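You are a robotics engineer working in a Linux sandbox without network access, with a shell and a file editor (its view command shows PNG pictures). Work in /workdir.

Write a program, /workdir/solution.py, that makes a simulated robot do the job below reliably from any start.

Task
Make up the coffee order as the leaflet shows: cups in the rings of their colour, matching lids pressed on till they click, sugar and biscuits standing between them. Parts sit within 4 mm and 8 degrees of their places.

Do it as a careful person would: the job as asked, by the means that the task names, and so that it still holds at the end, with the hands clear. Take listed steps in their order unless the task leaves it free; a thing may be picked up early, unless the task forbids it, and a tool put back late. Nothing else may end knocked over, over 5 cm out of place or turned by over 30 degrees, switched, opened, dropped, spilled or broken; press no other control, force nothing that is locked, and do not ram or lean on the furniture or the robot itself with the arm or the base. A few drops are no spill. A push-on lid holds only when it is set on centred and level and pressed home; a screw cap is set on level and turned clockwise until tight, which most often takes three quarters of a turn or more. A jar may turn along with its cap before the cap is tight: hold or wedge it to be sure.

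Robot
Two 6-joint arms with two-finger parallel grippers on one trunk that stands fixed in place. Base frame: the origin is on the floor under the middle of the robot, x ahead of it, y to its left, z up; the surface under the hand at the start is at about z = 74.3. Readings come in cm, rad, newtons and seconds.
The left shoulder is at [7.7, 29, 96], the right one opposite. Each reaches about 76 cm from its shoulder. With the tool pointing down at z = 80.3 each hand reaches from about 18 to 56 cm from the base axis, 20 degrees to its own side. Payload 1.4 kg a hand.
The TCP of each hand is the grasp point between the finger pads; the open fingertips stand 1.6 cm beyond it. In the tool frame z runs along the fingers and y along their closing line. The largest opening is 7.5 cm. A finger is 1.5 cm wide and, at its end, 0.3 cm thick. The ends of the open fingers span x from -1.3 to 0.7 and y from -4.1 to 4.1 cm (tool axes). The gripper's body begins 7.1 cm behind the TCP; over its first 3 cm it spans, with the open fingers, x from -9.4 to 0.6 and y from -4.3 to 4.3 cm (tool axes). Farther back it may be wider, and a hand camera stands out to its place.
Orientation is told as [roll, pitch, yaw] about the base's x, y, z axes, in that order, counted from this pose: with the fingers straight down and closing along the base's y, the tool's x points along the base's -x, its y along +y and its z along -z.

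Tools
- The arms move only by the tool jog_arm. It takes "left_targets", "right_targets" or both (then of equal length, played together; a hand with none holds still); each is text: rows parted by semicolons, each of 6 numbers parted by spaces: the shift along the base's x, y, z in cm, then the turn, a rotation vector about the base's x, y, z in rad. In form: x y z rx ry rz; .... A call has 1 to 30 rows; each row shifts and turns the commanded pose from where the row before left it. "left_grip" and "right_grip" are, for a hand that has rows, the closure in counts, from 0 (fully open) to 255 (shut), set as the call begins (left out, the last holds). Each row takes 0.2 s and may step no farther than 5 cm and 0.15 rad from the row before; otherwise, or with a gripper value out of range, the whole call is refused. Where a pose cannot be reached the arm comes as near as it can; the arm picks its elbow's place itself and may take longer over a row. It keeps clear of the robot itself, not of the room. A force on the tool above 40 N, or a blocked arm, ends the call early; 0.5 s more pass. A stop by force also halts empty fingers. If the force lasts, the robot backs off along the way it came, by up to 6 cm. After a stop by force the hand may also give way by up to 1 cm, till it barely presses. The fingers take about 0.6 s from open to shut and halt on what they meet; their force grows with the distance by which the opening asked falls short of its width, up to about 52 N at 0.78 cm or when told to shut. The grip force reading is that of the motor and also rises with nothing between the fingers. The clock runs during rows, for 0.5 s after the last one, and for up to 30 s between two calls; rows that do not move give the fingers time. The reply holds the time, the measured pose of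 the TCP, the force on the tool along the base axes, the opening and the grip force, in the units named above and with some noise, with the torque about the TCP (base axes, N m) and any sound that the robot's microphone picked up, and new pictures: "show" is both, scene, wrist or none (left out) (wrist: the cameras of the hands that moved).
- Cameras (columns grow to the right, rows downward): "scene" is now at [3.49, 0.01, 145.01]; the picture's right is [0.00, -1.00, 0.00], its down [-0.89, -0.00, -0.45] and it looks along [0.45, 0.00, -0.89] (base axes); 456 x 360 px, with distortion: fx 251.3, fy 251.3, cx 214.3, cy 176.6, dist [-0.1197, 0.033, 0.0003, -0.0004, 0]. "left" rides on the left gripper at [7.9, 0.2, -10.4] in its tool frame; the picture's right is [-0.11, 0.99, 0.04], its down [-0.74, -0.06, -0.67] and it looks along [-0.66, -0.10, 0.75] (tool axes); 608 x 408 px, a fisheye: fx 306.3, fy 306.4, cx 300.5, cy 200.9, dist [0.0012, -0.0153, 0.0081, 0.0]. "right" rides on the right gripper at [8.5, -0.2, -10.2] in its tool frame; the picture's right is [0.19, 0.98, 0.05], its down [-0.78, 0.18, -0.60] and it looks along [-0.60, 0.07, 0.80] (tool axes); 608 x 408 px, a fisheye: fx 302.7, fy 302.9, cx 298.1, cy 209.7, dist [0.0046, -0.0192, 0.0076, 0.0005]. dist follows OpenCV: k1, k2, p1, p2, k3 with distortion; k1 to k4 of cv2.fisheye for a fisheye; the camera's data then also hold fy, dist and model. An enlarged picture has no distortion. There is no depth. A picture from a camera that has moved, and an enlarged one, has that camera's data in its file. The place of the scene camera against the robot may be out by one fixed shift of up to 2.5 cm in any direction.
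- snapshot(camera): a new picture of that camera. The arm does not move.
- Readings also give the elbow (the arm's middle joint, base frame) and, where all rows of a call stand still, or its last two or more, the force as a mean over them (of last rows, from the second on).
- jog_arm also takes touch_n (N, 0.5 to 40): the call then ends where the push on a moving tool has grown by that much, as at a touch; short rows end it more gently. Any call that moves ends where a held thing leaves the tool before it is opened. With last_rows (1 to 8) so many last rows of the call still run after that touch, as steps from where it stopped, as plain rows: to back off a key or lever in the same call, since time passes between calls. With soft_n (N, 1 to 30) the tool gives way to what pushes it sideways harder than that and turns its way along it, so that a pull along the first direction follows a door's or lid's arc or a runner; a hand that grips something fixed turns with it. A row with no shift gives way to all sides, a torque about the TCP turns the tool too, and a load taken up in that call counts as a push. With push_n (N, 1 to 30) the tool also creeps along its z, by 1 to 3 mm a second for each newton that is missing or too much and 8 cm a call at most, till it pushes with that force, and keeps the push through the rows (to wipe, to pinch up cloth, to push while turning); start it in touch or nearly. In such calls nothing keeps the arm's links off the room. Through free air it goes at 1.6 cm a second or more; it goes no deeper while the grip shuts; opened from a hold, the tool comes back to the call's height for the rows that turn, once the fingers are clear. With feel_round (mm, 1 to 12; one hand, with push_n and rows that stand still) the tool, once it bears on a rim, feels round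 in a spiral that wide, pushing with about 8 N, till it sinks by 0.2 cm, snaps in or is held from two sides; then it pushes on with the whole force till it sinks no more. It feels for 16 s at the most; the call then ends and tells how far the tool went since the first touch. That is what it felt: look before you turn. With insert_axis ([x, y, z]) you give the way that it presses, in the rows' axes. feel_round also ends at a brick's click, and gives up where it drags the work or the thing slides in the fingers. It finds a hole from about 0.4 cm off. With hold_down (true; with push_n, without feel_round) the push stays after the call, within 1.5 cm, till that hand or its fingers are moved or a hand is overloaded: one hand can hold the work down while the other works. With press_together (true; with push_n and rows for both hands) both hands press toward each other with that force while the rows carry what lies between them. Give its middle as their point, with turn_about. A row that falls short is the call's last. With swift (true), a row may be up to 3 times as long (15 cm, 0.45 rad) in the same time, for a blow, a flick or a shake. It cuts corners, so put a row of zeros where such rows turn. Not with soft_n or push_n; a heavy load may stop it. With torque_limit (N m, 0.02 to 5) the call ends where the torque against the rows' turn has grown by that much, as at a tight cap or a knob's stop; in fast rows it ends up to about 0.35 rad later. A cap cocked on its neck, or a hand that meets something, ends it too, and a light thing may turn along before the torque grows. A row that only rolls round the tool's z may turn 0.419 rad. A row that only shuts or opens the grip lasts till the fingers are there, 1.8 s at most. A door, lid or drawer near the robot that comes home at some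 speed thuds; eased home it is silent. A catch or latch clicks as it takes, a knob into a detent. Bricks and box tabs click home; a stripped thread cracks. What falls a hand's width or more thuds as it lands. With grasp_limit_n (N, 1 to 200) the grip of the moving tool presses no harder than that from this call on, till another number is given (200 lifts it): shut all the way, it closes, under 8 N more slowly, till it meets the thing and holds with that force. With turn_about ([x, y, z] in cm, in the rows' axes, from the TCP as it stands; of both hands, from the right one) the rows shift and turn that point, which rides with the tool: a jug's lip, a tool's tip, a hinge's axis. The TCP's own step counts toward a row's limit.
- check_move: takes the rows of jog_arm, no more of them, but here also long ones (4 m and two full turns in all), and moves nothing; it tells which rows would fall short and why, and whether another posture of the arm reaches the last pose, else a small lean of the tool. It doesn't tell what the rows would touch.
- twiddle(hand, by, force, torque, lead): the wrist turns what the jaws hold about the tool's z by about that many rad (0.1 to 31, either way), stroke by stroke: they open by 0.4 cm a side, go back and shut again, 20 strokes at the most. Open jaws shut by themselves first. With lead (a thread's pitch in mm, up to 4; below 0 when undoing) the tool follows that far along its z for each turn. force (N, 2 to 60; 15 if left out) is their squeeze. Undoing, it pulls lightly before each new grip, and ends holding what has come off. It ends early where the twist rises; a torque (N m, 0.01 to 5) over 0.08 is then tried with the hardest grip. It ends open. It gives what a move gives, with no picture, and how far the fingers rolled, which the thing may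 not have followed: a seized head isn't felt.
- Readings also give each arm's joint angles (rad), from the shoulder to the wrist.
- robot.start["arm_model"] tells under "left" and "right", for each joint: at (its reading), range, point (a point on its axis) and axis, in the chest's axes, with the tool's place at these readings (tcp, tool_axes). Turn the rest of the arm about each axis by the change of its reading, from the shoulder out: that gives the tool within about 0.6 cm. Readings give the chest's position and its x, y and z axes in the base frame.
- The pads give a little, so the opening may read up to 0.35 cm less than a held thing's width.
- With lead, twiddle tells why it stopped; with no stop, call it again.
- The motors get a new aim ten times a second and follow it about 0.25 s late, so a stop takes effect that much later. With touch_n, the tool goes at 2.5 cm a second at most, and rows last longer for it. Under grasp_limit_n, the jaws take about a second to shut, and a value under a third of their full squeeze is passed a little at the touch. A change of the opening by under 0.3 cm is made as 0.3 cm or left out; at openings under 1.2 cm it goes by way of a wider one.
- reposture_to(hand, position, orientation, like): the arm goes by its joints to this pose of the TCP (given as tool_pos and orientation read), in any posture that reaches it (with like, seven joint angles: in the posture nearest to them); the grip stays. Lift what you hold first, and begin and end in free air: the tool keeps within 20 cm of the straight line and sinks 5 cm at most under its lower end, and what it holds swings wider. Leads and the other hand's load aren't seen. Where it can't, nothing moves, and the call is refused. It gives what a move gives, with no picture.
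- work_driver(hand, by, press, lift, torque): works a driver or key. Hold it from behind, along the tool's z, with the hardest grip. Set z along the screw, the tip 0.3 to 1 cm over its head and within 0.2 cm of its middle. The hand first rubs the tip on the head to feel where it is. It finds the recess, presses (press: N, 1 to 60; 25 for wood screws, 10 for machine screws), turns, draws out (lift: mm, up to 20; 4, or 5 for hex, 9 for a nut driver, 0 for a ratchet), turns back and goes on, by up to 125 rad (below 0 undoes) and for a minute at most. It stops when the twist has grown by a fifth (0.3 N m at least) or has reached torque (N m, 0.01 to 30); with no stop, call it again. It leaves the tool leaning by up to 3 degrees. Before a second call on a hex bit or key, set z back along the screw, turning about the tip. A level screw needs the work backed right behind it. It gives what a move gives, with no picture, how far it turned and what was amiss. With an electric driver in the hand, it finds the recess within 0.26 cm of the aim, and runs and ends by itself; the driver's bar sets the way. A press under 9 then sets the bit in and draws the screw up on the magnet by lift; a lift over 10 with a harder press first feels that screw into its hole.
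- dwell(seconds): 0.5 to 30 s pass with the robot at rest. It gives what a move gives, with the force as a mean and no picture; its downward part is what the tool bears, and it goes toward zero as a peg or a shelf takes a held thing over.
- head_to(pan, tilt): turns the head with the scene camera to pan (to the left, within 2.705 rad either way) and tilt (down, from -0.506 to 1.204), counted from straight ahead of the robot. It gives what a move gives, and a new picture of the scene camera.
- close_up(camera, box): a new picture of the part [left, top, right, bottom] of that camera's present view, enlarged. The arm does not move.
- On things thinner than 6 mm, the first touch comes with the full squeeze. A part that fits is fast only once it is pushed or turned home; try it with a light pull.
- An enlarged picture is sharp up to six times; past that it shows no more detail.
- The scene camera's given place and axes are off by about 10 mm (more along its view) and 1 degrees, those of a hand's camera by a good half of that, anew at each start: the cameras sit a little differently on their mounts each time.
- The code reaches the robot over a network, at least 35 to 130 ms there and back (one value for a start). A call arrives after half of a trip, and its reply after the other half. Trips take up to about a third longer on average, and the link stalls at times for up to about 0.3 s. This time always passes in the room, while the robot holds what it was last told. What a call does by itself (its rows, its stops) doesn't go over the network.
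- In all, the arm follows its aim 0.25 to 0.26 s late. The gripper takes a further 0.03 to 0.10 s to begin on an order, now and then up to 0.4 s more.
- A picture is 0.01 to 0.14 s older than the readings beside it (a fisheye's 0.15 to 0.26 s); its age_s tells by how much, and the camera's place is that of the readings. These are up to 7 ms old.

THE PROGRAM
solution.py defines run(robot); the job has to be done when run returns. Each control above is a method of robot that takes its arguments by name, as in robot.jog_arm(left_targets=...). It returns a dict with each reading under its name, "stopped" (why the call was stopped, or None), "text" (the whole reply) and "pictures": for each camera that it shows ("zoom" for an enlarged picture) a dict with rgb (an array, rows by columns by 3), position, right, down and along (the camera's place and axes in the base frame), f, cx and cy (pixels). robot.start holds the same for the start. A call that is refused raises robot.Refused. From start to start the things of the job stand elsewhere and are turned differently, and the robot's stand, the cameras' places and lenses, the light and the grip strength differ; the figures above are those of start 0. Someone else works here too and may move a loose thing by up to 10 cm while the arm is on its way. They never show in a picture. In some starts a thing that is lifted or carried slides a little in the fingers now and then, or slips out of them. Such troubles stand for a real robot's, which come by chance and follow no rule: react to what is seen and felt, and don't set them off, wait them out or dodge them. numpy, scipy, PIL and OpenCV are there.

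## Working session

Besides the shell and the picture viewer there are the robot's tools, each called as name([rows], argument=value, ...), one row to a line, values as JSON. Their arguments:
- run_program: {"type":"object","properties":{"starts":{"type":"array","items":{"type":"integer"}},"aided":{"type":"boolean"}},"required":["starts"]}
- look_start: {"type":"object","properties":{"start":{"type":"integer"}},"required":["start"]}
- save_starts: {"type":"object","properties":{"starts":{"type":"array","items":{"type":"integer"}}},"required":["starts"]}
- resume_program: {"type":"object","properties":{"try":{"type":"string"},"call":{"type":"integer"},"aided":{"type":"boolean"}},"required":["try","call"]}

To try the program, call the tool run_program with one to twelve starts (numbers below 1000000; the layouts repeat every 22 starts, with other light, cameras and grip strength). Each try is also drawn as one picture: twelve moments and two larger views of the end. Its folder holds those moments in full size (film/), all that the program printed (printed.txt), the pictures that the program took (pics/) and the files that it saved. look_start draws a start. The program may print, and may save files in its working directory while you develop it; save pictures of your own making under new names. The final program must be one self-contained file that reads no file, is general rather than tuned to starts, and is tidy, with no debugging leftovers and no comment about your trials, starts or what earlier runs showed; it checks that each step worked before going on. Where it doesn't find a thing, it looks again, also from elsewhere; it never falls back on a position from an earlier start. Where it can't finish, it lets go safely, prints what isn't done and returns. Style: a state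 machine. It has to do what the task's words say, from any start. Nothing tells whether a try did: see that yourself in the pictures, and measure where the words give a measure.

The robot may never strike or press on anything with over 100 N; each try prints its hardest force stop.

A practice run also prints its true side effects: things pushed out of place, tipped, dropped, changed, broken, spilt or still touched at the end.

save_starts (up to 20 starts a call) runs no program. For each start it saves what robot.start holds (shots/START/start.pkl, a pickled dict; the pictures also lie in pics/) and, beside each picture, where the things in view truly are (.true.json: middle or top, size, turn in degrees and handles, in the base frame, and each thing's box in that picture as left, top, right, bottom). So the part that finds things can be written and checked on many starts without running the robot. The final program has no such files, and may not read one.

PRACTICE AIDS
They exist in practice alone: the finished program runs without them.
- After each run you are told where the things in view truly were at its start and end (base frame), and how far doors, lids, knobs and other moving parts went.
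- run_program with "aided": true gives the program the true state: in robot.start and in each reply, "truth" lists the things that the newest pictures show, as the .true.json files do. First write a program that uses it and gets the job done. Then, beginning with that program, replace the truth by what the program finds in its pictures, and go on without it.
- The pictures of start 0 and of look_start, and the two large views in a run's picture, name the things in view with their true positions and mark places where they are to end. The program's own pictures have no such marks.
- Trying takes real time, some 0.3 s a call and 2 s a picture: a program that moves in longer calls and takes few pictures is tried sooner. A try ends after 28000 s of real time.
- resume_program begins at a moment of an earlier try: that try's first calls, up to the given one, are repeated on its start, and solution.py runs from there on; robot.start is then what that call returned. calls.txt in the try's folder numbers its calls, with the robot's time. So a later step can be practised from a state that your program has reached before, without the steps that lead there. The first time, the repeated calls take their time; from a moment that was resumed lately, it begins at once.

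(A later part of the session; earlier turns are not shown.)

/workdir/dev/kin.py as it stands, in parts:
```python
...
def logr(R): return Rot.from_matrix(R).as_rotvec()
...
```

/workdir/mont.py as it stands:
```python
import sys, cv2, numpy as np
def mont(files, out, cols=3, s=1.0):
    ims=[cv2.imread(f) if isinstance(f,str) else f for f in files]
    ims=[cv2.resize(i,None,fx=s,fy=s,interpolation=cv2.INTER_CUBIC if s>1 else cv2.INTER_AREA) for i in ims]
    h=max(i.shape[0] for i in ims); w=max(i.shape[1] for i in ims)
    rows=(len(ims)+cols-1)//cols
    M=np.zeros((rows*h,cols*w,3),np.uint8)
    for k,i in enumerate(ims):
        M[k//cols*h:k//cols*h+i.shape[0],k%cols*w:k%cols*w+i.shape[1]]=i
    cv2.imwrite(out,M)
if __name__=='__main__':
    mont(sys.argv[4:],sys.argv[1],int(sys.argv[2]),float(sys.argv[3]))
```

run_program(starts=[0,1], aided=true)

```text
start 0: the program ran to its end; ended at 202 s after 112 calls; force stops 0; side effects: none; picture: runs/004_start0/film.png
truly, at the start (base frame, cm): cup carrier middle [36.4, -2.5, 75.8], turned -16.0 degrees; black piccolo cup middle [26.2, 21.5, 77.4], turned -111.0 degrees; black piccolo cup middle [38.2, 18.6, 77.4], turned -131.0 degrees; white piccolo cup middle [30.1, -21.4, 77.4], turned -76.0 degrees; white piccolo cup middle [40.7, -23.2, 77.4], turned -111.0 degrees; wrapped biscuit middle [55.5, 23.0, 78.6], turned 103.0 degrees; sugar stick middle [54.1, 29.0, 78.7]; wrapped biscuit middle [54.0, -27.8, 78.6], turned 73.0 degrees; sugar stick middle [53.1, -33.9, 78.7]; black piccolo lid middle [34.5, 34.2, 75.1], turned -78.0 degrees; black piccolo lid middle [45.3, 30.6, 75.1], turned -50.0 degrees; white piccolo lid middle [25.1, -34.5, 75.1], turned -20.0 degrees;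 white piccolo lid middle [36.5, -37.2, 75.1], turned 7.0 degrees; sugar caddy middle [54.8, 25.8, 75.6], turned -77.0 degrees; sugar caddy middle [53.6, -30.7, 75.6], turned -99.0 degrees; leaflet middle [67.3, -2.8, 87.7], turned -99.0 degrees
truly, at the end (base frame, cm): cup carrier middle [36.4, -2.5, 75.8], turned -16.0 degrees; black piccolo cup middle [26.2, 21.5, 77.4], turned -111.0 degrees; black piccolo cup middle [38.2, 18.6, 77.4], turned -131.0 degrees; white piccolo cup middle [30.1, -21.4, 77.4], turned -76.0 degrees; white piccolo cup middle [40.7, -23.2, 77.4], turned -111.0 degrees; wrapped biscuit middle [55.5, 23.0, 78.6], turned 103.0 degrees; sugar stick middle [54.1, 29.0, 78.7]; wrapped biscuit middle [54.0, -27.8, 78.6], turned 73.0 degrees; sugar stick middle [53.1, -33.9, 78.7]; black piccolo lid middle [34.5, 34.2, 75.1], turned -78.0 degrees; black piccolo lid middle [45.3, 30.6, 75.1], turned -50.0 degrees; white piccolo lid middle [25.1, -34.5, 75.1], turned -20.0 degrees; white piccolo lid middle [36.5, -37.2, 75.1], turned 7.0 degrees; sugar caddy middle [53.6, -30.7, 75.6], turned -99.0 degrees
 0.452 -0.177  0.086] [-1.9, -1.0, 0.3]
(0.1, 0, 0) [36.3  -2.51 87.61] [-0.2   -0.01  -0.19   0.452 -0.177  0.086] [-1.2, -1.2, 0.3]
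(0.1, 0, 0) [36.46 -2.46 87.63] [-0.14   0.04  -0.17   0.452 -0.177  0.028] [-2.0, -1.1, -0.2]
(0.1, 0, 0) [36.47 -2.49 87.64] [-0.23   0.01  -0.16   0.452 -0.177  0.028] [-0.8, -1.0, -0.4]
(0.1, 0, 0) [36.57 -2.46 87.69] [-0.23   0.04  -0.11   0.516 -0.272 -0.086] [-1.2, -0.8, -0.6]
(0.1, 0, 0) [36.72 -2.51 87.68] [-0.18  -0.01  -0.12   0.452 -0.177 -0.086] [-1.6, -1.0, -0.3]
(-0.1, 0, 0) [36.69 -2.48 87.68] [-0.11   0.02  -0.12   0.452 -0.177  0.028] [-0.2, -1.4, -0.3]
(-0.1, 0, 0) [36.6  -2.44 87.68] [-0.1    0.06  -0.12   0.452 -0.177  0.028] [4.4, 3.4, 0.0]
(-0.1, 0, 0) [36.52 -2.55 87.56] [-0.08  -0.05  -0.24   0.265 -0.097 -0.006] [1.1, 0.4, 0.2]
(-0.1, 0, 0) [36.47 -2.54 87.53] [-0.03  -0.04  -0.27   0.336  0.091  0.102] [1.0, 0.5, 0.5]
(-0.1, 0, 0) [36.37 -2.64 87.4 ] [-0.03  -0.14  -0.4    0.039  0.235  0.051] [0.9, 0.3, 0.1]
(0, 0.1, 0) [36.31 -2.61 87.4 ] [-0.09  -0.21  -0.4    0.083  0.266  0.182] [0.7, 0.8, 0.8]
(0, 0.1, 0) [36.31 -2.61 87.4 ] [-0.09  -0.31  -0.4    0.083  0.266  0.182] [0.9, 0.9, -0.4]
(0, 0.1, 0) [36.33 -2.43 87.48] [-0.07  -0.23  -0.32   0.226  0.155  0.199] [-0.9, -0.6, -0.7]
(0, 0.1, 0) [36.34 -2.43 87.48] [-0.06  -0.33  -0.32   0.226  0.155  0.199] [-0.1, -0.5, 0.4]
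(0, -0.1, 0) [36.34 -2.43 87.48] [-0.06  -0.23  -0.32   0.226  0.155  0.199] [-0.3, -0.9, -0.3]
(0, -0.1, 0) [36.35 -2.45 87.48] [-0.05  -0.15  -0.32   0.226  0.155  0.199] [1.0, -0.1, 0.0]
(0, -0.1, 0) [36.36 -2.52 87.44] [-0.04  -0.12  -0.36   0.161  0.249  0.142] [0.8, 0.5, 0.9]
(0, -0.1, 0) [36.31 -2.6  87.42] [-0.09  -0.1   -0.38   0.038  0.235  0.108] [1.0, 1.2, -0.4]
(0, 0, 0.1) [36.31 -2.59 87.42] [-0.09  -0.09  -0.48   0.038  0.235  0.108] [1.3, 0.7, -0.3]
(0, 0, 0.1) [36.3  -2.6  87.43] [-0.1   -0.1   -0.57   0.038  0.235  0.108] [1.1, 0.4, -1.1]
(0, 0, 0.1) [36.26 -2.64 87.47] [-0.14  -0.14  -0.63  -0.026  0.329  0.05 ] [0.9, 1.1, -1.4]
(0, 0, 0.1) [36.31 -2.62 87.55] [-0.09  -0.12  -0.65  -0.026  0.329  0.05 ] [-0.6, 0.2, -0.7]
(0, 0, -0.1) [36.32 -2.63 87.55] [-0.08  -0.13  -0.55  -0.026  0.329 -0.007] [1.3, 0.6, -1.0]
(0, 0, -0.1) [36.32 -2.63 87.54] [-0.08  -0.13  -0.46  -0.026  0.329 -0.007] [0.0, 0.9, -0.5]
(0, 0, -0.1) [36.25 -2.64 87.46] [-0.15  -0.14  -0.44  -0.026  0.329  0.05 ] [1.2, 0.8, 0.2]
(0, 0, -0.1) [36.26 -2.59 87.46] [-0.14  -0.09  -0.34  -0.026  0.329  0.05 ] [-0.1, 0.4, 0.8]
189.37616443634033

start 1: the program ran to its end; ended at 201 s after 112 calls; force stops 0; side effects: none; picture: runs/004_start1/film.png
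truly, at the start (base frame, cm): cup carrier middle [46.8, 9.0, 74.6], turned -96.0 degrees; black piccolo cup middle [32.0, 23.4, 76.1], turned -79.0 degrees; black piccolo cup middle [46.7, 28.8, 76.1], turned -94.0 degrees; white piccolo cup middle [32.3, -15.5, 76.1], turned -87.0 degrees; white piccolo cup middle [39.5, -18.3, 76.1], turned -111.0 degrees; wrapped biscuit middle [60.5, 31.5, 77.1], turned 132.0 degrees; sugar stick middle [56.6, 35.7, 77.2]; wrapped biscuit middle [61.7, -10.7, 77.1], turned 96.0 degrees; sugar stick middle [62.3, -16.3, 77.2]; black piccolo lid middle [32.7, 36.3, 73.9], turned -48.0 degrees; black piccolo lid middle [46.5, 38.5, 73.9], turned -71.0 degrees; white piccolo lid middle [40.4, -27.8, 73.9], turned -25.0 degrees; white piccolo lid middle [50.1, -28.4, 73.9], turned 67.0 degrees; sugar caddy middle [58.7, 33.4, 74.4], turned -48.0 degrees; sugar caddy middle [62.0, -13.3, 74.4], turned -84.0 degrees
truly, at the end (base frame, cm): cup carrier middle [46.8, 9.0, 74.6], turned -96.0 degrees; black piccolo cup middle [32.0, 23.4, 76.1], turned -79.0 degrees; black piccolo cup middle [46.7, 28.8, 76.1], turned -94.0 degrees; white piccolo cup middle [32.3, -15.5, 76.1], turned -87.0 degrees; white piccolo cup middle [39.5, -18.3, 76.1], turned -111.0 degrees; wrapped biscuit middle [60.5, 31.5, 77.1], turned 132.0 degrees; sugar stick middle [56.6, 35.7, 77.2]; wrapped biscuit middle [61.7, -10.7, 77.1], turned 96.0 degrees; sugar stick middle [62.3, -16.3, 77.2]; black piccolo lid middle [32.7, 36.3, 73.9], turned -48.0 degrees; black piccolo lid middle [46.5, 38.5, 73.9], turned -71.0 degrees; white piccolo lid middle [40.4, -27.8, 73.9], turned -25.0 degrees; white piccolo lid middle [50.1, -28.4, 73.9], turned 67.0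 degrees
07  4.32 87.88] [  1.07   -4.68    1.28    0.491  -1.236 -11.339] [-2.4, -1.2, 0.4]
(0.1, 0, 0) [48.05  4.28 87.83] [  0.95   -4.72    1.23    0.34   -1.188 -11.374] [-0.1, 0.1, 0.5]
(0.1, 0, 0) [48.09  4.26 87.83] [  0.89   -4.74    1.23    0.341  -1.188 -11.26 ] [-0.1, 0.5, -1.1]
(0.1, 0, 0) [48.09  4.26 87.83] [  0.79   -4.74    1.23    0.341  -1.188 -11.26 ] [0.2, -0.5, -0.6]
(-0.1, 0, 0) [47.78  4.   86.9 ] [  0.58   -5.      0.3    -0.528  -0.291 -11.302] [1.3, 1.2, 0.0]
(-0.1, 0, 0) [47.76  3.97 87.14] [  0.66   -5.03    0.54   -0.322  -0.439 -11.326] [2.6, 2.0, -0.2]
(-0.1, 0, 0) [47.75  3.96 87.12] [  0.75   -5.04    0.52   -0.322  -0.439 -11.326] [1.7, 1.8, -0.2]
(-0.1, 0, 0) [47.65  3.84 87.06] [  0.75   -5.16    0.46   -0.377  -0.338 -11.325] [2.4, 0.9, 0.3]
(-0.1, 0, 0) [47.57  3.89 87.08] [  0.77   -5.11    0.48   -0.329  -0.312 -11.194] [2.1, 1.9, 0.0]
(0, 0.1, 0) [47.56  3.99 87.22] [  0.76   -5.11    0.62   -0.197  -0.437 -11.063] [-0.2, 0.3, -0.4]
(0, 0.1, 0) [47.55  4.21 87.45] [  0.75   -4.99    0.85    0.121  -0.785 -11.087] [-0.5, -1.1, -1.2]
(0, 0.1, 0) [47.62  4.35 87.48] [  0.82   -4.95    0.88    0.149  -0.835 -10.973] [1.0, 0.1, 0.6]
(0, 0.1, 0) [47.61  4.44 87.71] [  0.81   -4.96    1.11    0.308  -1.01  -10.956] [-2.3, -0.4, 0.1]
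(0, -0.1, 0) [47.61  4.44 87.71] [  0.81   -4.86    1.11    0.308  -1.01  -10.956] [-0.4, -1.6, -0.8]
(0, -0.1, 0) [47.6   4.32 87.42] [  0.8    -4.88    0.82    0.122  -0.785 -10.972] [0.8, 0.7, 0.3]
(0, -0.1, 0) [47.47  4.08 87.13] [  0.67   -5.02    0.53   -0.225  -0.386 -11.12 ] [-0.3, -0.1, -0.7]
(0, -0.1, 0) [47.52  4.07 87.04] [  0.72   -4.93    0.44   -0.225  -0.386 -11.12 ] [1.0, 0.5, -0.4]
(0, 0, 0.1) [47.5   4.1  87.13] [  0.7    -4.9     0.43   -0.169  -0.487 -11.12 ] [-1.5, -0.3, -1.0]
(0, 0, 0.1) [47.53  4.08 87.21] [  0.73   -4.92    0.41   -0.046  -0.484 -11.144] [1.5, 1.5, 0.6]
(0, 0, 0.1) [47.58  4.16 87.76] [  0.78   -4.84    0.86    0.148  -0.836 -11.144] [-0.9, -1.3, -0.2]
(0, 0, 0.1) [47.57  4.08 87.94] [  0.77   -4.92    0.94    0.148  -0.836 -11.144] [-6.8, -5.4, -1.6]
(0, 0, -0.1) [47.52  4.11 87.75] [  0.72   -4.89    0.85    0.065  -0.685 -11.087] [1.0, -0.6, -0.2]
(0, 0, -0.1) [47.47  4.04 87.45] [  0.67   -4.96    0.65   -0.197  -0.436 -11.12 ] [1.1, 1.7, -0.5]
(0, 0, -0.1) [47.51  3.96 87.31] [  0.71   -5.04    0.61   -0.074  -0.434 -11.144] [7.0, 6.3, 0.4]
(0, 0, -0.1) [47.54  4.08 87.3 ] [  0.74   -4.92    0.7     0.009  -0.584 -11.144] [7.9, 6.4, 0.4]
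183.9414987564087
```

```bash
cd /workdir; ls runs; ls runs/*start1
```

```text
002_start0
004_start0
004_start1
calls.txt
film
film.png
log.pkl
pics
printed.txt
solution.py
```

```bash
cd /workdir; head -40 runs/004_start0/printed.txt | cut -c1-130; grep -E "^(left|right|e )" runs/004_start1/printed.txt | cut -c1-220; python3 -c "
import pickle
L=pickle.load(open('runs/004_start1/log.pkl','rb'))
keys=set()
for n,kw,r in L: keys|=set(r)
print(keys)
for n,kw,r in L:
    t=r['text']
    if not t.startswith('t:'): print(n,t[:400])
    l=[x for x in t.split('\n') if not x.startswith(('t:','left_','right_','chest','head','left joints','right joints'))]
    if l: print(l)
" | cut -c1-600
```

```text
left [42.413 -0.788 87.087] [ 0.127 -0.022  0.093 -0.213 -0.412  0.557] [-3.9, 3.1, -0.8] None
left [48.481 11.339 91.906] [-0.291 -0.149 -0.236  0.121  0.324 -0.468] [-5.1, 0.9, -1.6] None
left [32.264 20.574 90.59 ] [-0.034 -0.004  0.12   0.315 -0.042  0.17 ] [1.4, -0.1, 0.6] None
left [29.023 -6.026 91.494] [-0.173 -0.114  0.106 -0.631 -0.238 -0.087] [0.1, 1.6, 0.2] None
left [36.841 25.4   93.666] [-0.301  0.09  -0.196  0.153  0.091  0.075] [-1.1, -0.1, -0.9] None
left [43.546  3.501 87.746] [ 0.034  0.109  0.124 -0.04  -0.875  0.492] [-0.3, 0.7, 0.5] None
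left [35.225  6.99  93.026] [-0.045 -0.08  -0.176  0.122  0.146 -0.078] [1.2, -0.7, 0.6] None
left [40.974  1.087 90.96 ] [ 0.076  0.003  0.21  -0.364 -0.564  0.315] [-0.7, 0.2, -0.8] None
left [47.986 -2.322 91.162] [-0.206 -0.068  0.318 -0.155 -0.326  0.094] [-0.6, 0.4, 0.0] None
left [31.706  5.712 92.374] [-0.166  0.078 -0.394 -0.055  0.417  0.016] [0.7, -2.4, 0.6] None
left [37.3   -3.354 87.435] [-0.17   0.134  0.135 -0.264 -0.135 -0.033] [-1.9, 1.5, -0.7] None
left [42.24  22.878 89.883] [-0.14  -0.328 -0.153  0.036  0.582 -0.696] [1.6, -0.3, 0.9] None
left [37.755 11.828 93.766] [-0.205 -0.128 -0.156  0.019 -0.169  0.473] [-0.7, 0.4, -0.4] None
left [45.07   7.407 90.505] [-0.    -0.027  0.055 -0.342 -0.951  0.25 ] [-5.3, 2.6, -1.7] None
left [44.559 15.101 93.324] [-0.109 -0.081 -0.244  0.146  0.317  0.154] [1.0, 0.2, 0.4] None
left [48.803 24.345 86.903] [-0.263 -0.205  0.157  0.123  0.092 -0.585] [-2.2, 0.4, 0.5] None
left [38.96  -2.135 92.413] [ 0.18  -0.125 -0.113 -0.227 -0.618  0.203] [-2.2, 1.8, -0.9] None
left [40.257  5.439 93.317] [-0.087 -0.099 -0.307  0.394  0.124  0.075] [0.5, 0.1, 0.6] None
left [41.916 -9.479 91.835] [ 0.224  0.099  0.335 -0.556 -0.508  0.333] [1.7, -2.1, 0.2] None
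left [39.681 22.948 87.263] [-0.171 -0.338 -0.293  0.08   0.142 -0.313] [-5.1, 1.2, -0.8] None
left [35.975  4.991 93.562] [ 0.025  0.019  0.148 -0.316 -0.456  0.356] [-1.8, 1.2, -1.7] None
left [33.717 21.472 88.381] [-0.157  0.278 -0.051  0.775  0.177  0.339] [1.1, -1.0, -0.6] None
left [41.295  9.447 92.468] [-0.075 -0.087  0.052 -0.395 -0.57   0.08 ] [-2.0, 1.1, -1.4] None
left [37.484 18.952 91.186] [-0.044 -0.002 -0.176  0.322  0.678 -0.501] [1.4, -0.4, 0.6] None
e [ 0.     0.22   0.2    0.007 -0.282  0.509]
(0, 0, 0) [36.41 -2.33 88.05] [ 0.01   0.17   0.25   0.02  -0.36   0.527] [-0.8, 1.5, 0.4]
(0, 0, 0) [36.41 -2.33 88.05] [ 0.01   0.17   0.25   0.02  -0.36   0.527] [-1.3, 1.7, 0.4]
(0.1, 0, 0) [36.52 -2.35 88.06] [ 0.02   0.15   0.26  -0.089 -0.424  0.51 ] [-2.3, 2.6, -0.7]
(0.1, 0, 0) [36.58 -2.41 88.04] [-0.02   0.09   0.24  -0.154 -0.519  0.51 ] [-2.2, 0.3, 0.1]
(0.1, 0, 0) [36.74 -2.34 87.94] [ 0.04   0.16   0.14  -0.044 -0.455  0.47 ] [-1.9, 1.4, 0.2]
(0.1, 0, 0) [36.69 -2.39 87.97] [-0.11   0.11   0.17  -0.155 -0.519  0.338] [-1.7, 1.7, -0.2]
(0.1, 0, 0) [36.84 -2.49 88.02] [-0.06   0.01   0.22  -0.155 -0.519  0.338] [-1.8, 0.7, -0.3]
(-0.1, 0, 0) [36.82 -2.51 88.02] [ 0.02  -0.01   0.22  -0.155 -0.519  0.338] [-0.3, 0.0, -0.1]
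(-0.1, 0, 0) [36.77 -2.54 88.02] [ 0.07  -0.04   0.22  -0.065 -0.58   0.258] [-0.3, -0.2, 1.4]
(-0.1, 0, 0) [36.72 -2.46 87.94] [ 0.12   0.04   0.14   0.065 -0.391  0.257] [1.2, -0.9, 0.7]
(-0.1, 0, 0) [36.63 -2.44 87.84] [ 0.13   0.06   0.04   0.161 -0.249  0.257] [1.0, -1.3, 0.2]
(-0.1, 0, 0) [36.47 -2.31 87.67] [ 0.07   0.19  -0.13   0.413 -0.074  0.175] [0.5, -1.4, -0.1]
(0, 0.1, 0) [36.39 -2.29 87.58] [-0.01   0.11  -0.22   0.569 -0.042  0.208] [3.2, -2.4, 0.7]
(0, 0.1, 0) [36.39 -2.19 87.55] [-0.01   0.11  -0.25   0.633  0.053  0.208] [0.8, -1.5, 0.1]
(0, 0.1, 0) [36.36 -2.01 87.57] [-0.04   0.19  -0.23   0.666  0.101  0.322] [1.2, -1.3, -0.9]
left [52.813 10.712 85.887] [ 0.157  0.238  0.333  0.149 -0.51   0.626] [-2.5, 0.7, -0.2] None
left [58.881 22.839 90.706] [ 0.019 -0.089  0.454 -0.053 -0.683 -0.485] [6.6, -1.2, 0.8] None
left [42.664 32.074 89.39 ] [-0.014 -0.054 -0.1    0.468  0.281 -0.099] [1.9, -0.6, -0.2] None
left [39.423  5.474 90.294] [-0.193  0.046  0.166 -0.094  0.057 -0.094] [-1.4, 1.3, -0.7] None
left [47.241 36.9   92.466] [-0.001 -0.09   0.264 -0.011 -0.239 -0.298] [-0.7, -0.6, 0.3] None
left [53.946 15.001 86.546] [ 0.114  0.169  0.374  0.007 -0.675  0.407] [-2.0, 1.5, -0.7] None
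left [45.625 18.49  91.826] [-0.035 -0.13  -0.096  0.04   0.236 -0.209] [0.5, -1.0, 0.5] None
left [51.374 12.587 89.76 ] [ 0.036  0.193  0.13   0.297 -0.063  0.245] [1.5, 0.2, 0.8] None
left [42.106 17.212 91.174] [-0.146  0.068 -0.154  0.194  0.834  0.21 ] [2.6, -0.5, 0.5] None
left [47.7    8.146 86.235] [ 0.06   0.054  0.515 -0.205 -0.214 -0.001] [7.0, -4.1, 0.4] None
left [52.64  34.378 88.683] [-0.08  -0.138  0.217 -0.447 -0.25  -0.242] [0.8, 0.5, 0.3] None
left [48.155 23.328 92.566] [ 0.105  0.002 -0.116 -0.074 -0.101  0.287] [2.3, -0.6, 0.2] None
left [54.959 26.601 92.124] [-0.079 -0.141  0.246  0.101 -0.041  0.238] [-2.0, -0.4, -0.4] None
left [59.203 35.845 85.703] [-0.023 -0.255  0.437 -0.352 -0.269 -0.524] [-2.6, -0.2, -0.6] None
left [50.657 16.939 92.117] [-0.007  0.061  0.213  0.151 -0.085  0.628] [-1.7, 0.1, -0.2] None
left [50.081 34.448 86.063] [ 0.139 -0.088  0.247 -0.39  -0.662 -0.248] [-0.6, 0.2, -0.2] None
left [46.375 16.491 92.362] [-0.075 -0.001 -0.462 -0.266  0.611  0.404] [0.0, 0.8, -0.4] None
left [44.117 32.972 87.181] [-0.157  0.018 -0.051  0.119  0.642 -0.031] [1.3, -0.1, -1.0] None
left [51.695 20.947 91.268] [ 0.055  0.053  0.232 -0.295 -0.079 -0.098] [-6.9, 2.7, -2.1] None
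left [47.884 30.452 89.986] [-0.104 -0.172 -0.116 -0.259  0.713 -0.278] [-1.0, 0.4, -0.6] None
left [50.957 22.381 91.538] [ 0.043  0.279  0.282  0.448 -0.064  0.661] [-3.3, 0.2, -0.3] None
left [39.019 14.142 86.15 ] [-0.119  0.268 -0.07  -0.006  0.962  0.095] [1.0, -0.8, -1.0] None
left [47.177 16.472 89.022] [-0.217  0.118  0.278 -0.304  0.219  0.102] [-2.0, 0.0, -1.2] None
left [45.595 10.714 91.642] [ 0.095  0.286  0.268 -0.128 -0.447  0.553] [-1.2, 0.6, 0.1] None
e [ 0.14   0.3    0.49   0.227 -0.153  0.772]
right [ 46.375 -18.817  87.812] [-0.235 -0.123  0.058  0.281  0.128 -0.213] [-2.2, -1.2, -0.6] None
right [42.475  2.76  91.972] [ 0.025 -0.22   0.218  0.057 -0.356 -0.741] [0.4, 0.6, 0.7] None
right [43.071 -1.937 89.264] [-0.171  0.047 -0.364 -0.273  0.333  0.628] [-0.3, 0.4, 0.1] None
right [ 52.049 -17.647  86.106] [ 0.101 -0.003  0.154 -0.057 -0.403 -0.299] [-8.2, -2.7, -0.4] None
right [ 47.492 -14.447  88.906] [ 0.258 -0.173 -0.256 -0.071  0.053 -0.648] [1.7, 0.4, 0.0] None
right [ 42.825 -17.669  91.206] [-0.045 -0.021 -0.196 -0.054  0.53   0.169] [1.5, 1.1, 0.3] None
right [52.063 -6.584 91.996] [-0.093 -0.176  0.214  0.008  0.056  0.133] [-2.3, -1.8, -0.6] None
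right [ 48.098 -14.591  86.208] [-0.148  0.041 -0.398 -0.138  0.361 -0.393] [1.6, 0.5, 0.2] None
right [ 55.176 -13.668  86.573] [-0.116  0.118  0.097 -0.207 -0.517  0.067] [-8.5, -2.0, -0.7] None
right [ 60.4   -13.376  88.569] [ 0.23   0.286  0.671  0.104 -1.025 -0.25 ] [0.7, -0.5, 0.2] None
right [ 49.881 -10.124  91.997] [ 0.079  0.004 -0.187  0.06  -0.144  0.062] [2.0, 0.5, -0.3] None
right [42.562  2.9   90.871] [-0.052  0.02   0.189  0.119 -0.339 -0.014] [-0.3, -1.0, 0.6] None
right [41.602 -9.14  87.561] [-0.022  0.04  -0.301 -0.198  0.427  0.447] [1.3, 0.8, -1.0] None
right [39.067 -8.668 90.617] [ 0.103 -0.082 -0.037 -0.027 -0.362 -0.514] [-1.3, -1.1, 0.0] None
right [40.422  8.129 89.621] [-0.002 -0.279  0.099  0.182  0.165  0.016] [-0.6, -1.8, -1.1] None
right [45.677 -8.773 91.908] [ 0.133 -0.047  0.112 -0.073 -0.593 -0.062] [-3.1, -0.5, -0.5] None
right [39.194 -3.879 86.938] [ 0.066 -0.281 -0.318 -0.389  0.214 -0.541] [1.8, 1.6, -0.3] None
right [48.746  2.792 87.226] [ 0.004  0.008  0.084 -0.301 -0.129  0.041] [-8.5, -6.4, -1.3] None
right [39.694 10.015 92.215] [ 0.116 -0.015 -0.545 -0.1   -0.028  0.032] [0.3, 0.2, -1.0] None
right [ 57.213 -10.273  90.439] [ 0.397  0.023  0.901  0.172 -1.458 -0.517] [3.3, 0.9, 1.7] None
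right [42.739 -9.936 86.207] [ 0.031 -0.084 -0.347 -0.044  0.544  0.028] [2.1, 0.3, -0.7] None
right [ 43.248 -16.765  86.263] [ 0.102  0.085 -0.363  0.054  0.148 -0.073] [1.3, 0.9, -1.0] None
right [59.885 -8.794 92.464] [ 0.265 -0.016  0.716  0.341 -0.984 -0.565] [0.1, -0.1, 0.6] None
right [50.59  -7.189 90.923] [ 0.25  -0.001 -0.503  0.271 -0.023 -0.231] [2.5, 0.2, 0.8] None
e [  1.03   -4.66    1.27    0.34   -1.188 -11.374]
{"right joints allow a turn about the tool's z of", 'right_elbow', 'right_mean force', 'left_mean force', 'text', 'left_gripper_width', 'right_moment', 'stopped', 'right hand out of reach, approached as far as the arm can', 'left_elbow', '3.66 times; it has an f, cx and cy of its own', 'chest position', 'right_joint angles', 'left_joint angles', 'right_grip_force', "left joints allow a turn about the tool's z of", 't', 'left_ft_force', 'right_tool_pos', 'left_grip_force', 'right_gripper_width', 'right_ft_force', 'arm_model', 'right_orientation', 'left_tool_pos', 'left_moment', 'truth', 'left_o
close_up 3.66 times; it has an f, cx and cy of its own
['3.66 times; it has an f, cx and cy of its own']
["right hand out of reach, approached as far as the arm can: row 5 (row 5: the arm can't take that pose from this posture; short by 2.0 cm and 0.07 rad)"]
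["right hand out of reach, approached as far as the arm can: row 1 (row 1: the arm can't take that pose from this posture; short by 0.3 cm and 0.0 rad)"]
```

```bash
cd /workdir; cat > dev/cam.py <<'E'
import numpy as np, cv2
from kin import *
class Cam:
    def __init__(s,P):
        s.rgb=P['rgb']; s.p=np.array(P['position'],float)
        s.R=Rot.from_matrix(np.array([P['right'],P['down'],P['along']]).T).as_matrix()
        s.f=np.array([P['f'],P.get('fy',P['f'])]); s.c=np.array([P['cx'],P['cy']])
        s.model=P.get('model'); s.k=np.array(P.get('dist',np.zeros(5)))
    def lens(s,X):
        if s.model=='fisheye':
            r=np.hypot(X[...,0],X[...,1])+1e-12; t=np.arctan2(r,X[...,2]); k=s.k; t2=t*t
            d=t*(1+t2*(k[0]+t2*(k[1]+t2*(k[2]+t2*k[3]))))
            return X[...,:2]*(d/r)[...,None]*s.f+s.c
        x=X[...,:2]/np.maximum(X[...,2:],1e-3); r2=(x*x).sum(-1)[...,None]
        return x*(1+r2*(s.k[0]+r2*s.k[1]))*s.f+s.c
    def proj(s,X): return s.lens((np.asarray(X,float)-s.p)@s.R)
    def unlens(s,uv):
        x=(np.asarray(uv,float)-s.c)/s.f; d=np.linalg.norm(x,axis=-1,keepdims=True)+1e-12;k=s.k
        t=d.copy()
        if s.model=='fisheye':
            for i in range(8): t2=t*t; t=d/(1+t2*(k[0]+t2*(k[1]+t2*(k[2]+t2*k[3]))))
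            return np.concatenate([x/d*np.sin(t),np.cos(t)],-1)
        for i in range(12): t2=t*t; t=d/(1+t2*(k[0]+t2*k[1]))
        v=np.concatenate([x/d*t,np.ones_like(t)],-1); return v/np.linalg.norm(v,axis=-1,keepdims=True)
    def ray(s,uv): return s.unlens(uv)@s.R.T
    def hit(s,uv,z):
        d=s.ray(uv); return s.p+d*((z-s.p[2])/d[...,2:])
    def rect(s,o,ex,ey,w,h,res):
        u=(np.arange(int(w/res))+.5)*res-w/2; v=(np.arange(int(h/res))+.5)*res-h/2
        X=np.asarray(o)+u[None,:,None]*np.asarray(ex)+v[:,None,None]*np.asarray(ey)
        m=s.proj(X).astype(np.float32)
        return cv2.remap(s.rgb,m[...,0],m[...,1],cv2.INTER_CUBIC)
def save(f,rgb): cv2.imwrite(f,np.ascontiguousarray(rgb[...,::-1]))
E
cat > dev/t1.py <<'E'
import sys;sys.path[:0]=['/workdir/dev','/workdir']
from cam import *
from mont import mont
import pickle
L=pickle.load(open('runs/004_start0/log.pkl','rb'))
z=[r for n,k,r in L if n=='close_up'][0]
c=Cam(z['pictures']['zoom'])
a=np.radians(-16); ex=[np.cos(a),np.sin(a),0]; ey=[np.sin(a),-np.cos(a),0]
ims=[c.rect([36.4,-2.5,77.35],ex,ey,32,24,.06)[...,::-1]]
W=[r for n,k,r in L if n=='jog_arm' and 'left' in r['pictures']]
for r in W[:8]:
    ims.append(Cam(r['pictures']['left']).rect([36.4,-2.5,77.35],ex,ey,32,24,.06)[...,::-1])
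mont(ims,'v/a.png',3)
E
python3 dev/t1.py
```

```text
(no output)
```

View /workdir/v/a.png

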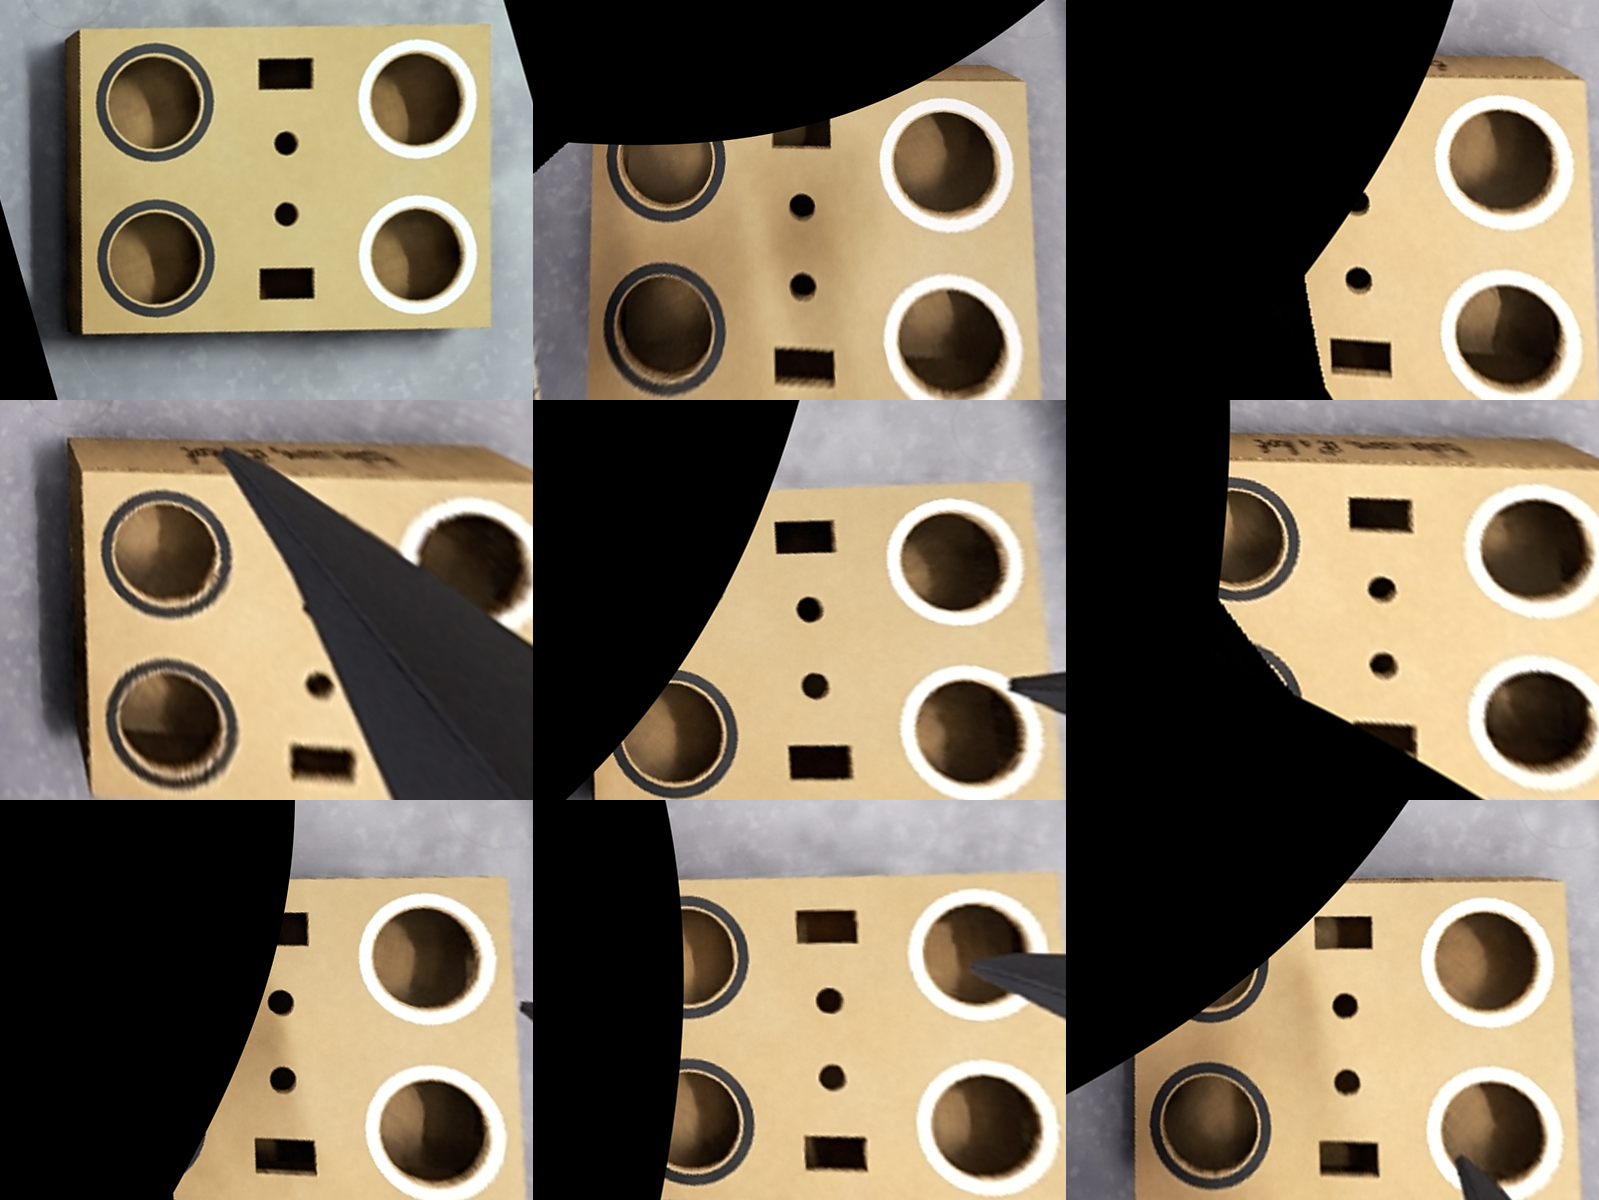

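```bash
cd /workdir; cat > dev/fit.py <<'E'
from cam import *
from scipy.optimize import least_squares
import copy
def rz(a): return rv([0,0,a])
RX,RY,RO=7.8,4.6,3.5
def circ(c,r,n,pol):
    a=np.arange(n)*2*np.pi/n; N=np.c_[np.cos(a),np.sin(a),0*a]
    return np.c_[np.r_[c,0]+r*N,N*pol]
def box(c,a,b,n,pol):
    t=np.linspace(-.75,.75,n); o=[]
    for s in(-1,1):
        o.append(np.c_[c[0]+a*t,c[1]+s*b+0*t,0*t,0*t,s*pol+0*t,0*t]); o.append(np.c_[c[0]+s*a+0*t,c[1]+b*t,0*t,s*pol+0*t,0*t,0*t])
    return np.vstack(o)
G0=np.array([7.8,4.6,3.5,6.2,1.65,.95,2.1,.7])
def edges(g=G0):
    o=[];ch=[]
    for s in(-1,1):
        for e,c in ((circ([g[0],s*g[1]],g[2],48,-1),2),(circ([-g[0],s*g[1]],g[2],48,1),0),(box([0,s*g[3]],g[4],g[5],6,1),0),(circ([0,s*g[6]],g[7],16,1),0)):
            o.append(e);ch+=[c]*len(e)
    return np.vstack(o),np.array(ch)
def feat(rgb):
    f=rgb.astype(np.float32)+12
    return np.dstack([np.sqrt(f.mean(2)/255),1.2*(f[...,0]-f[...,2])/(f[...,0]+f[...,2])])
def templ(yaw,s,res):
    n=int(33/res)//2*2+1; u=(np.arange(n)-n//2)*res
    X,Y=np.meshgrid(u,u); x=(X*np.cos(yaw)+Y*np.sin(yaw))/s; y=np.abs(-X*np.sin(yaw)+Y*np.cos(yaw))/s
    T=np.full((n,n,3),150,np.uint8); T[(abs(x)<12.2)&(y<9)]=(200,165,105)
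    r=np.hypot(abs(x)-RX,y-RY); T[(r<RO)&(x>0)]=245; T[(r<RO)&(x<0)]=60; T[r<2.8]=(70,50,25)
    T[(np.hypot(x,y-2.1)<.7)|((abs(x)<1.65)&(abs(y-6.2)<.95))]=(20,12,5)
    return feat(T)
def coarse(c,o,yaw,s):
    res=.3; I=feat(c.rect(o,[1,0,0],[0,1,0],48.01,48.01,res)); M=c.rect(o,[1,0,0],[0,1,0],48.01,48.01,res).sum(2)==0; I[M]=(.75,.2);best=(-1,)
    for dy in np.radians([-6,-3,0,3,6]):
        for k in (.85,.9,.95,1,1.05,1.1,1.15,1.2):
            T=templ(yaw+dy,s*k,res); S=cv2.matchTemplate(I,T,cv2.TM_CCOEFF_NORMED); _,m,_,l=cv2.minMaxLoc(S)
            if m>best[0]: best=(m,dy,k,np.r_[(np.array(l)+T.shape[0]/2)*res-24,0])
    m,dy,k,d=best
    c.p=o+rz(-dy)@(c.p-o-d)/k; c.R=rz(-dy)@c.R
    return m
def search(c,X,N,ch,w):
    u=c.proj(X); t=c.proj(X+.01*np.cross([0,0,1],N))-u; n=c.proj(X+.01*N)-u
    m=np.c_[t[:,1],-t[:,0]]; m/=np.linalg.norm(m,axis=1)[:,None]; m*=np.sign((m*n).sum(1))[:,None]
    k=np.arange(-w-1,w+1.01,.5); P=(u[:,None]+m[:,None]*k[None,:,None]).astype(np.float32)
    V=cv2.remap(cv2.GaussianBlur(c.rgb.astype(np.float32),(0,0),.7),P[...,0],P[...,1],cv2.INTER_LINEAR,borderValue=(np.nan,)*3)[np.arange(len(X)),:,ch]
    g=V[:,2:]-V[:,:-2]; ok=~np.isnan(g).any(1); g=np.nan_to_num(g)
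    i=g[:,1:-1].argmax(1)+1; r=np.arange(len(X)); a,b,d=g[r,i-1],g[r,i],g[r,i+1]
    off=k[i+1]+.5*np.clip(.5*(a-d)/np.minimum(a-2*b+d,-1e-6),-1,1)
    return u+m*off[:,None],m,ok&(b>8)
def pnp(c,o,yaw,s,g=G0):
    E,ch=edges(g); X=o+s*E[:,:3]@rz(yaw).T; N=E[:,3:]@rz(yaw).T
    for w in (12,8,5,3,2):
        U,m,ok=search(c,X,N,ch,w)
        def f(x): return ((c.lens((X[ok]-c.p-x[:3])@(rv(x[3:6])@c.R))-U[ok])*m[ok]).sum(1)+x[6]
        if ok.sum()<30: return 0,9,None
        r=least_squares(f,np.zeros(7),loss='cauchy',f_scale=w/5,x_scale=[1,1,1,.04,.04,.04,1])
        c.p=c.p+r.x[:3]; c.R=rv(r.x[3:6])@c.R
    good=abs(r.fun)<.8; idx=np.flatnonzero(ok)[good]
    return good.sum(),r.fun[good].std(),(idx,U[idx],m[idx],r.x[6])
E
cat > dev/t2.py <<'E'
import sys;sys.path[:0]=['/workdir/dev','/workdir']
from fit import *
import pickle
np.set_printoptions(precision=2,suppress=True,linewidth=200)
for run in sys.argv[1:]:
    L=pickle.load(open(f'runs/{run}/log.pkl','rb'))
    t=L[0][2]['truth'][0]; s=t['size'][0]/24.4; o=np.r_[t['centre'][:2],t['centre'][2]+1.5*s]; yaw=np.radians(t['yaw'])
    out=[]
    for n,k,r in L:
        for h in ('left','right'):
            if h in r['pictures']:
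                c=Cam(r['pictures'][h]); p0,R0=c.p.copy(),c.R.copy()
                m=coarse(c,o,yaw,s); a,b,e=pnp(c,o,yaw,s)
                if a>130 and b<.3: out.append(dict(h=h,q=np.array(r[h+'_joint angles'])[J],p0=p0,R0=R0,p=c.p,R=c.R,e=e,c=c,tp=np.array(r[h+'_tool_pos']),tR=rpy(r[h+'_orientation'])))
                if len(out)<14 or 26<len(out)<40: print(h,'%.2f %d %.2f'%(m,a,b),c.p-p0,np.degrees(logr(c.R@R0.T)),e and round(e[3],2))
    print(len(out))
    pickle.dump((out,o,yaw,s,L[0][2]),open(f'runs/{run}/pnp.pkl','wb'))
E
python3 dev/t2.py 004_start0 004_start1
```

```text
left 0.68 252 0.22 [0.99 0.61 0.06] [ 2.36  3.38 -1.15] -0.25
right 0.75 266 0.22 [-0.91  1.08  0.36] [-0.18 -0.81 -4.4 ] -0.51
left 0.64 224 0.24 [ 1.13  0.87 -0.39] [ 3.24  2.24 -0.85] -0.15
left 0.49 134 0.17 [ 0.9   0.72 -0.18] [ 2.84  3.89 -1.13] -0.3
left 0.39 169 0.25 [ 0.9   0.52 -0.21] [ 1.77  3.42 -1.37] -0.21
left 0.66 201 0.25 [ 1.65  1.14 -0.32] [ 4.66  1.79 -1.11] -0.22
left 0.55 195 0.25 [ 0.69  0.48 -0.03] [ 1.14  4.38 -1.28] -0.29
left 0.60 157 0.23 [ 1.25  1.   -0.08] [ 3.53  3.65 -0.96] -0.16
left 0.70 217 0.24 [ 1.13  0.96 -0.13] [ 3.19  3.41 -1.14] -0.27
left 0.67 226 0.27 [ 1.28  0.89 -0.11] [ 3.51  2.73 -1.02] -0.29
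left 0.60 156 0.23 [ 0.65  0.56 -0.35] [ 3.82  2.32 -1.22] -0.26
left 0.62 235 0.23 [ 1.38  0.73 -0.08] [ 3.27  2.38 -1.1 ] -0.25
left 0.64 199 0.26 [ 1.51  1.02 -0.11] [ 3.89  2.72 -1.12] -0.22
left 0.35 19 0.39 [  0.74 -28.26  -7.18] [-21.86   5.94 112.81] -0.13
left 0.66 181 0.27 [ 1.37  1.13 -0.2 ] [ 4.02  2.54 -1.18] -0.14
left 0.66 185 0.27 [ 1.37  1.06 -0.24] [ 4.17  2.55 -1.11] -0.19
left 0.65 185 0.26 [ 1.3   1.   -0.21] [ 4.07  2.53 -1.21] -0.14
left 0.66 180 0.23 [ 1.35  1.04 -0.25] [ 4.1   2.54 -1.21] -0.14
left 0.65 180 0.26 [ 1.3   0.99 -0.27] [ 4.24  2.47 -1.21] -0.18
left 0.65 180 0.27 [ 1.32  1.   -0.26] [ 4.25  2.48 -1.19] -0.2
left 0.65 183 0.28 [ 1.37  1.05 -0.24] [ 4.21  2.54 -1.19] -0.26
left 0.65 185 0.27 [ 1.36  1.01 -0.26] [ 4.22  2.52 -1.17] -0.22
left 0.65 188 0.27 [ 1.38  1.07 -0.27] [ 4.18  2.55 -1.12] -0.14
left 0.65 188 0.28 [ 1.42  1.09 -0.25] [ 4.18  2.61 -1.12] -0.22
left 0.64 182 0.27 [ 1.45  1.09 -0.25] [ 4.24  2.66 -1.09] -0.25
left 0.65 182 0.27 [ 1.38  1.09 -0.25] [ 4.14  2.59 -1.18] -0.16
left 0.65 189 0.30 [ 1.35  1.01 -0.24] [ 4.26  2.63 -1.22] -0.31
71
left 0.53 200 0.18 [ 1.12 -0.01  0.22] [1.49 2.73 0.32] -0.23
right 0.50 190 0.21 [-0.85  0.67 -0.3 ] [ 1.01 -2.38 -2.72] -0.16
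left 0.61 178 0.20 [ 0.29 -0.25  0.16] [2.19 2.77 0.71] -0.15
left 0.33 0 9.00 [ 0.61 -4.31 -3.27] [0. 0. 0.] None
left 0.58 244 0.23 [ 0.88 -0.53  0.27] [0.56 3.05 0.29] -0.22
left 0.74 269 0.23 [0.79 0.34 0.03] [2.74 1.9  0.47] -0.21
left 0.36 53 0.13 [ 0.88 -0.33  0.3 ] [-0.26  3.12  0.46] -0.14
left 0.54 124 0.21 [ 0.89 -0.02  0.17] [1.91 2.79 0.59] -0.13
left 0.70 221 0.20 [0.95 0.05 0.07] [1.69 2.81 0.18] -0.21
left 0.67 216 0.25 [ 0.52 -0.31  0.18] [2.34 2.78 0.47] -0.17
left 0.70 238 0.22 [ 0.82 -0.28  0.2 ] [2.2  2.17 0.37] -0.25
left 0.68 225 0.24 [0.85 0.01 0.1 ] [2.51 2.44 0.4 ] -0.18
left 0.19 0 9.00 [ 2.36 -5.19 -3.42] [-0. -0. -6.] None
left 0.55 122 0.20 [1.08 0.09 0.2 ] [1.17 3.38 0.61] -0.24
left 0.66 244 0.21 [ 0.61 -0.72  0.23] [0.85 3.21 0.38] -0.2
left 0.16 0 9.00 [-1.56 -5.73 -2.4 ] [ 0. -0. -6.] None
left 0.71 232 0.22 [ 0.41 -0.38  0.17] [1.78 2.92 0.64] -0.21
left 0.36 53 0.19 [ 1.09 -0.27  0.11] [0.03 2.86 0.29] -0.18
left 0.73 268 0.22 [ 0.94 -0.18  0.17] [1.94 2.62 0.37] -0.23
left 0.46 191 0.20 [ 0.9  -0.65  0.26] [0.63 3.07 0.22] -0.18
left 0.68 219 0.25 [ 0.71 -0.05  0.17] [2.45 2.46 0.51] -0.19
left 0.68 219 0.25 [ 0.71 -0.03  0.16] [2.46 2.46 0.53] -0.18
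left 0.68 223 0.25 [ 0.67 -0.09  0.15] [2.34 2.32 0.43] -0.2
left 0.68 220 0.24 [0.7  0.03 0.1 ] [2.41 2.4  0.54] -0.19
left 0.68 223 0.25 [0.71 0.02 0.12] [2.42 2.43 0.55] -0.18
left 0.69 232 0.29 [ 0.7  -0.01  0.1 ] [2.42 2.34 0.54] -0.21
left 0.69 227 0.25 [ 0.68 -0.03  0.07] [2.43 2.37 0.48] -0.2
left 0.69 227 0.24 [ 0.67 -0.08  0.11] [2.46 2.42 0.42] -0.2
left 0.69 230 0.27 [ 0.64 -0.12  0.1 ] [2.43 2.38 0.35] -0.21
left 0.69 227 0.25 [ 0.68 -0.07  0.13] [2.44 2.43 0.43] -0.2
left 0.69 227 0.26 [ 0.67 -0.07  0.13] [2.43 2.4  0.43] -0.21
left 0.68 225 0.26 [ 0.7  -0.03  0.13] [2.43 2.41 0.49] -0.21
left 0.68 229 0.26 [0.7  0.03 0.11] [2.44 2.39 0.52] -0.2
71
```

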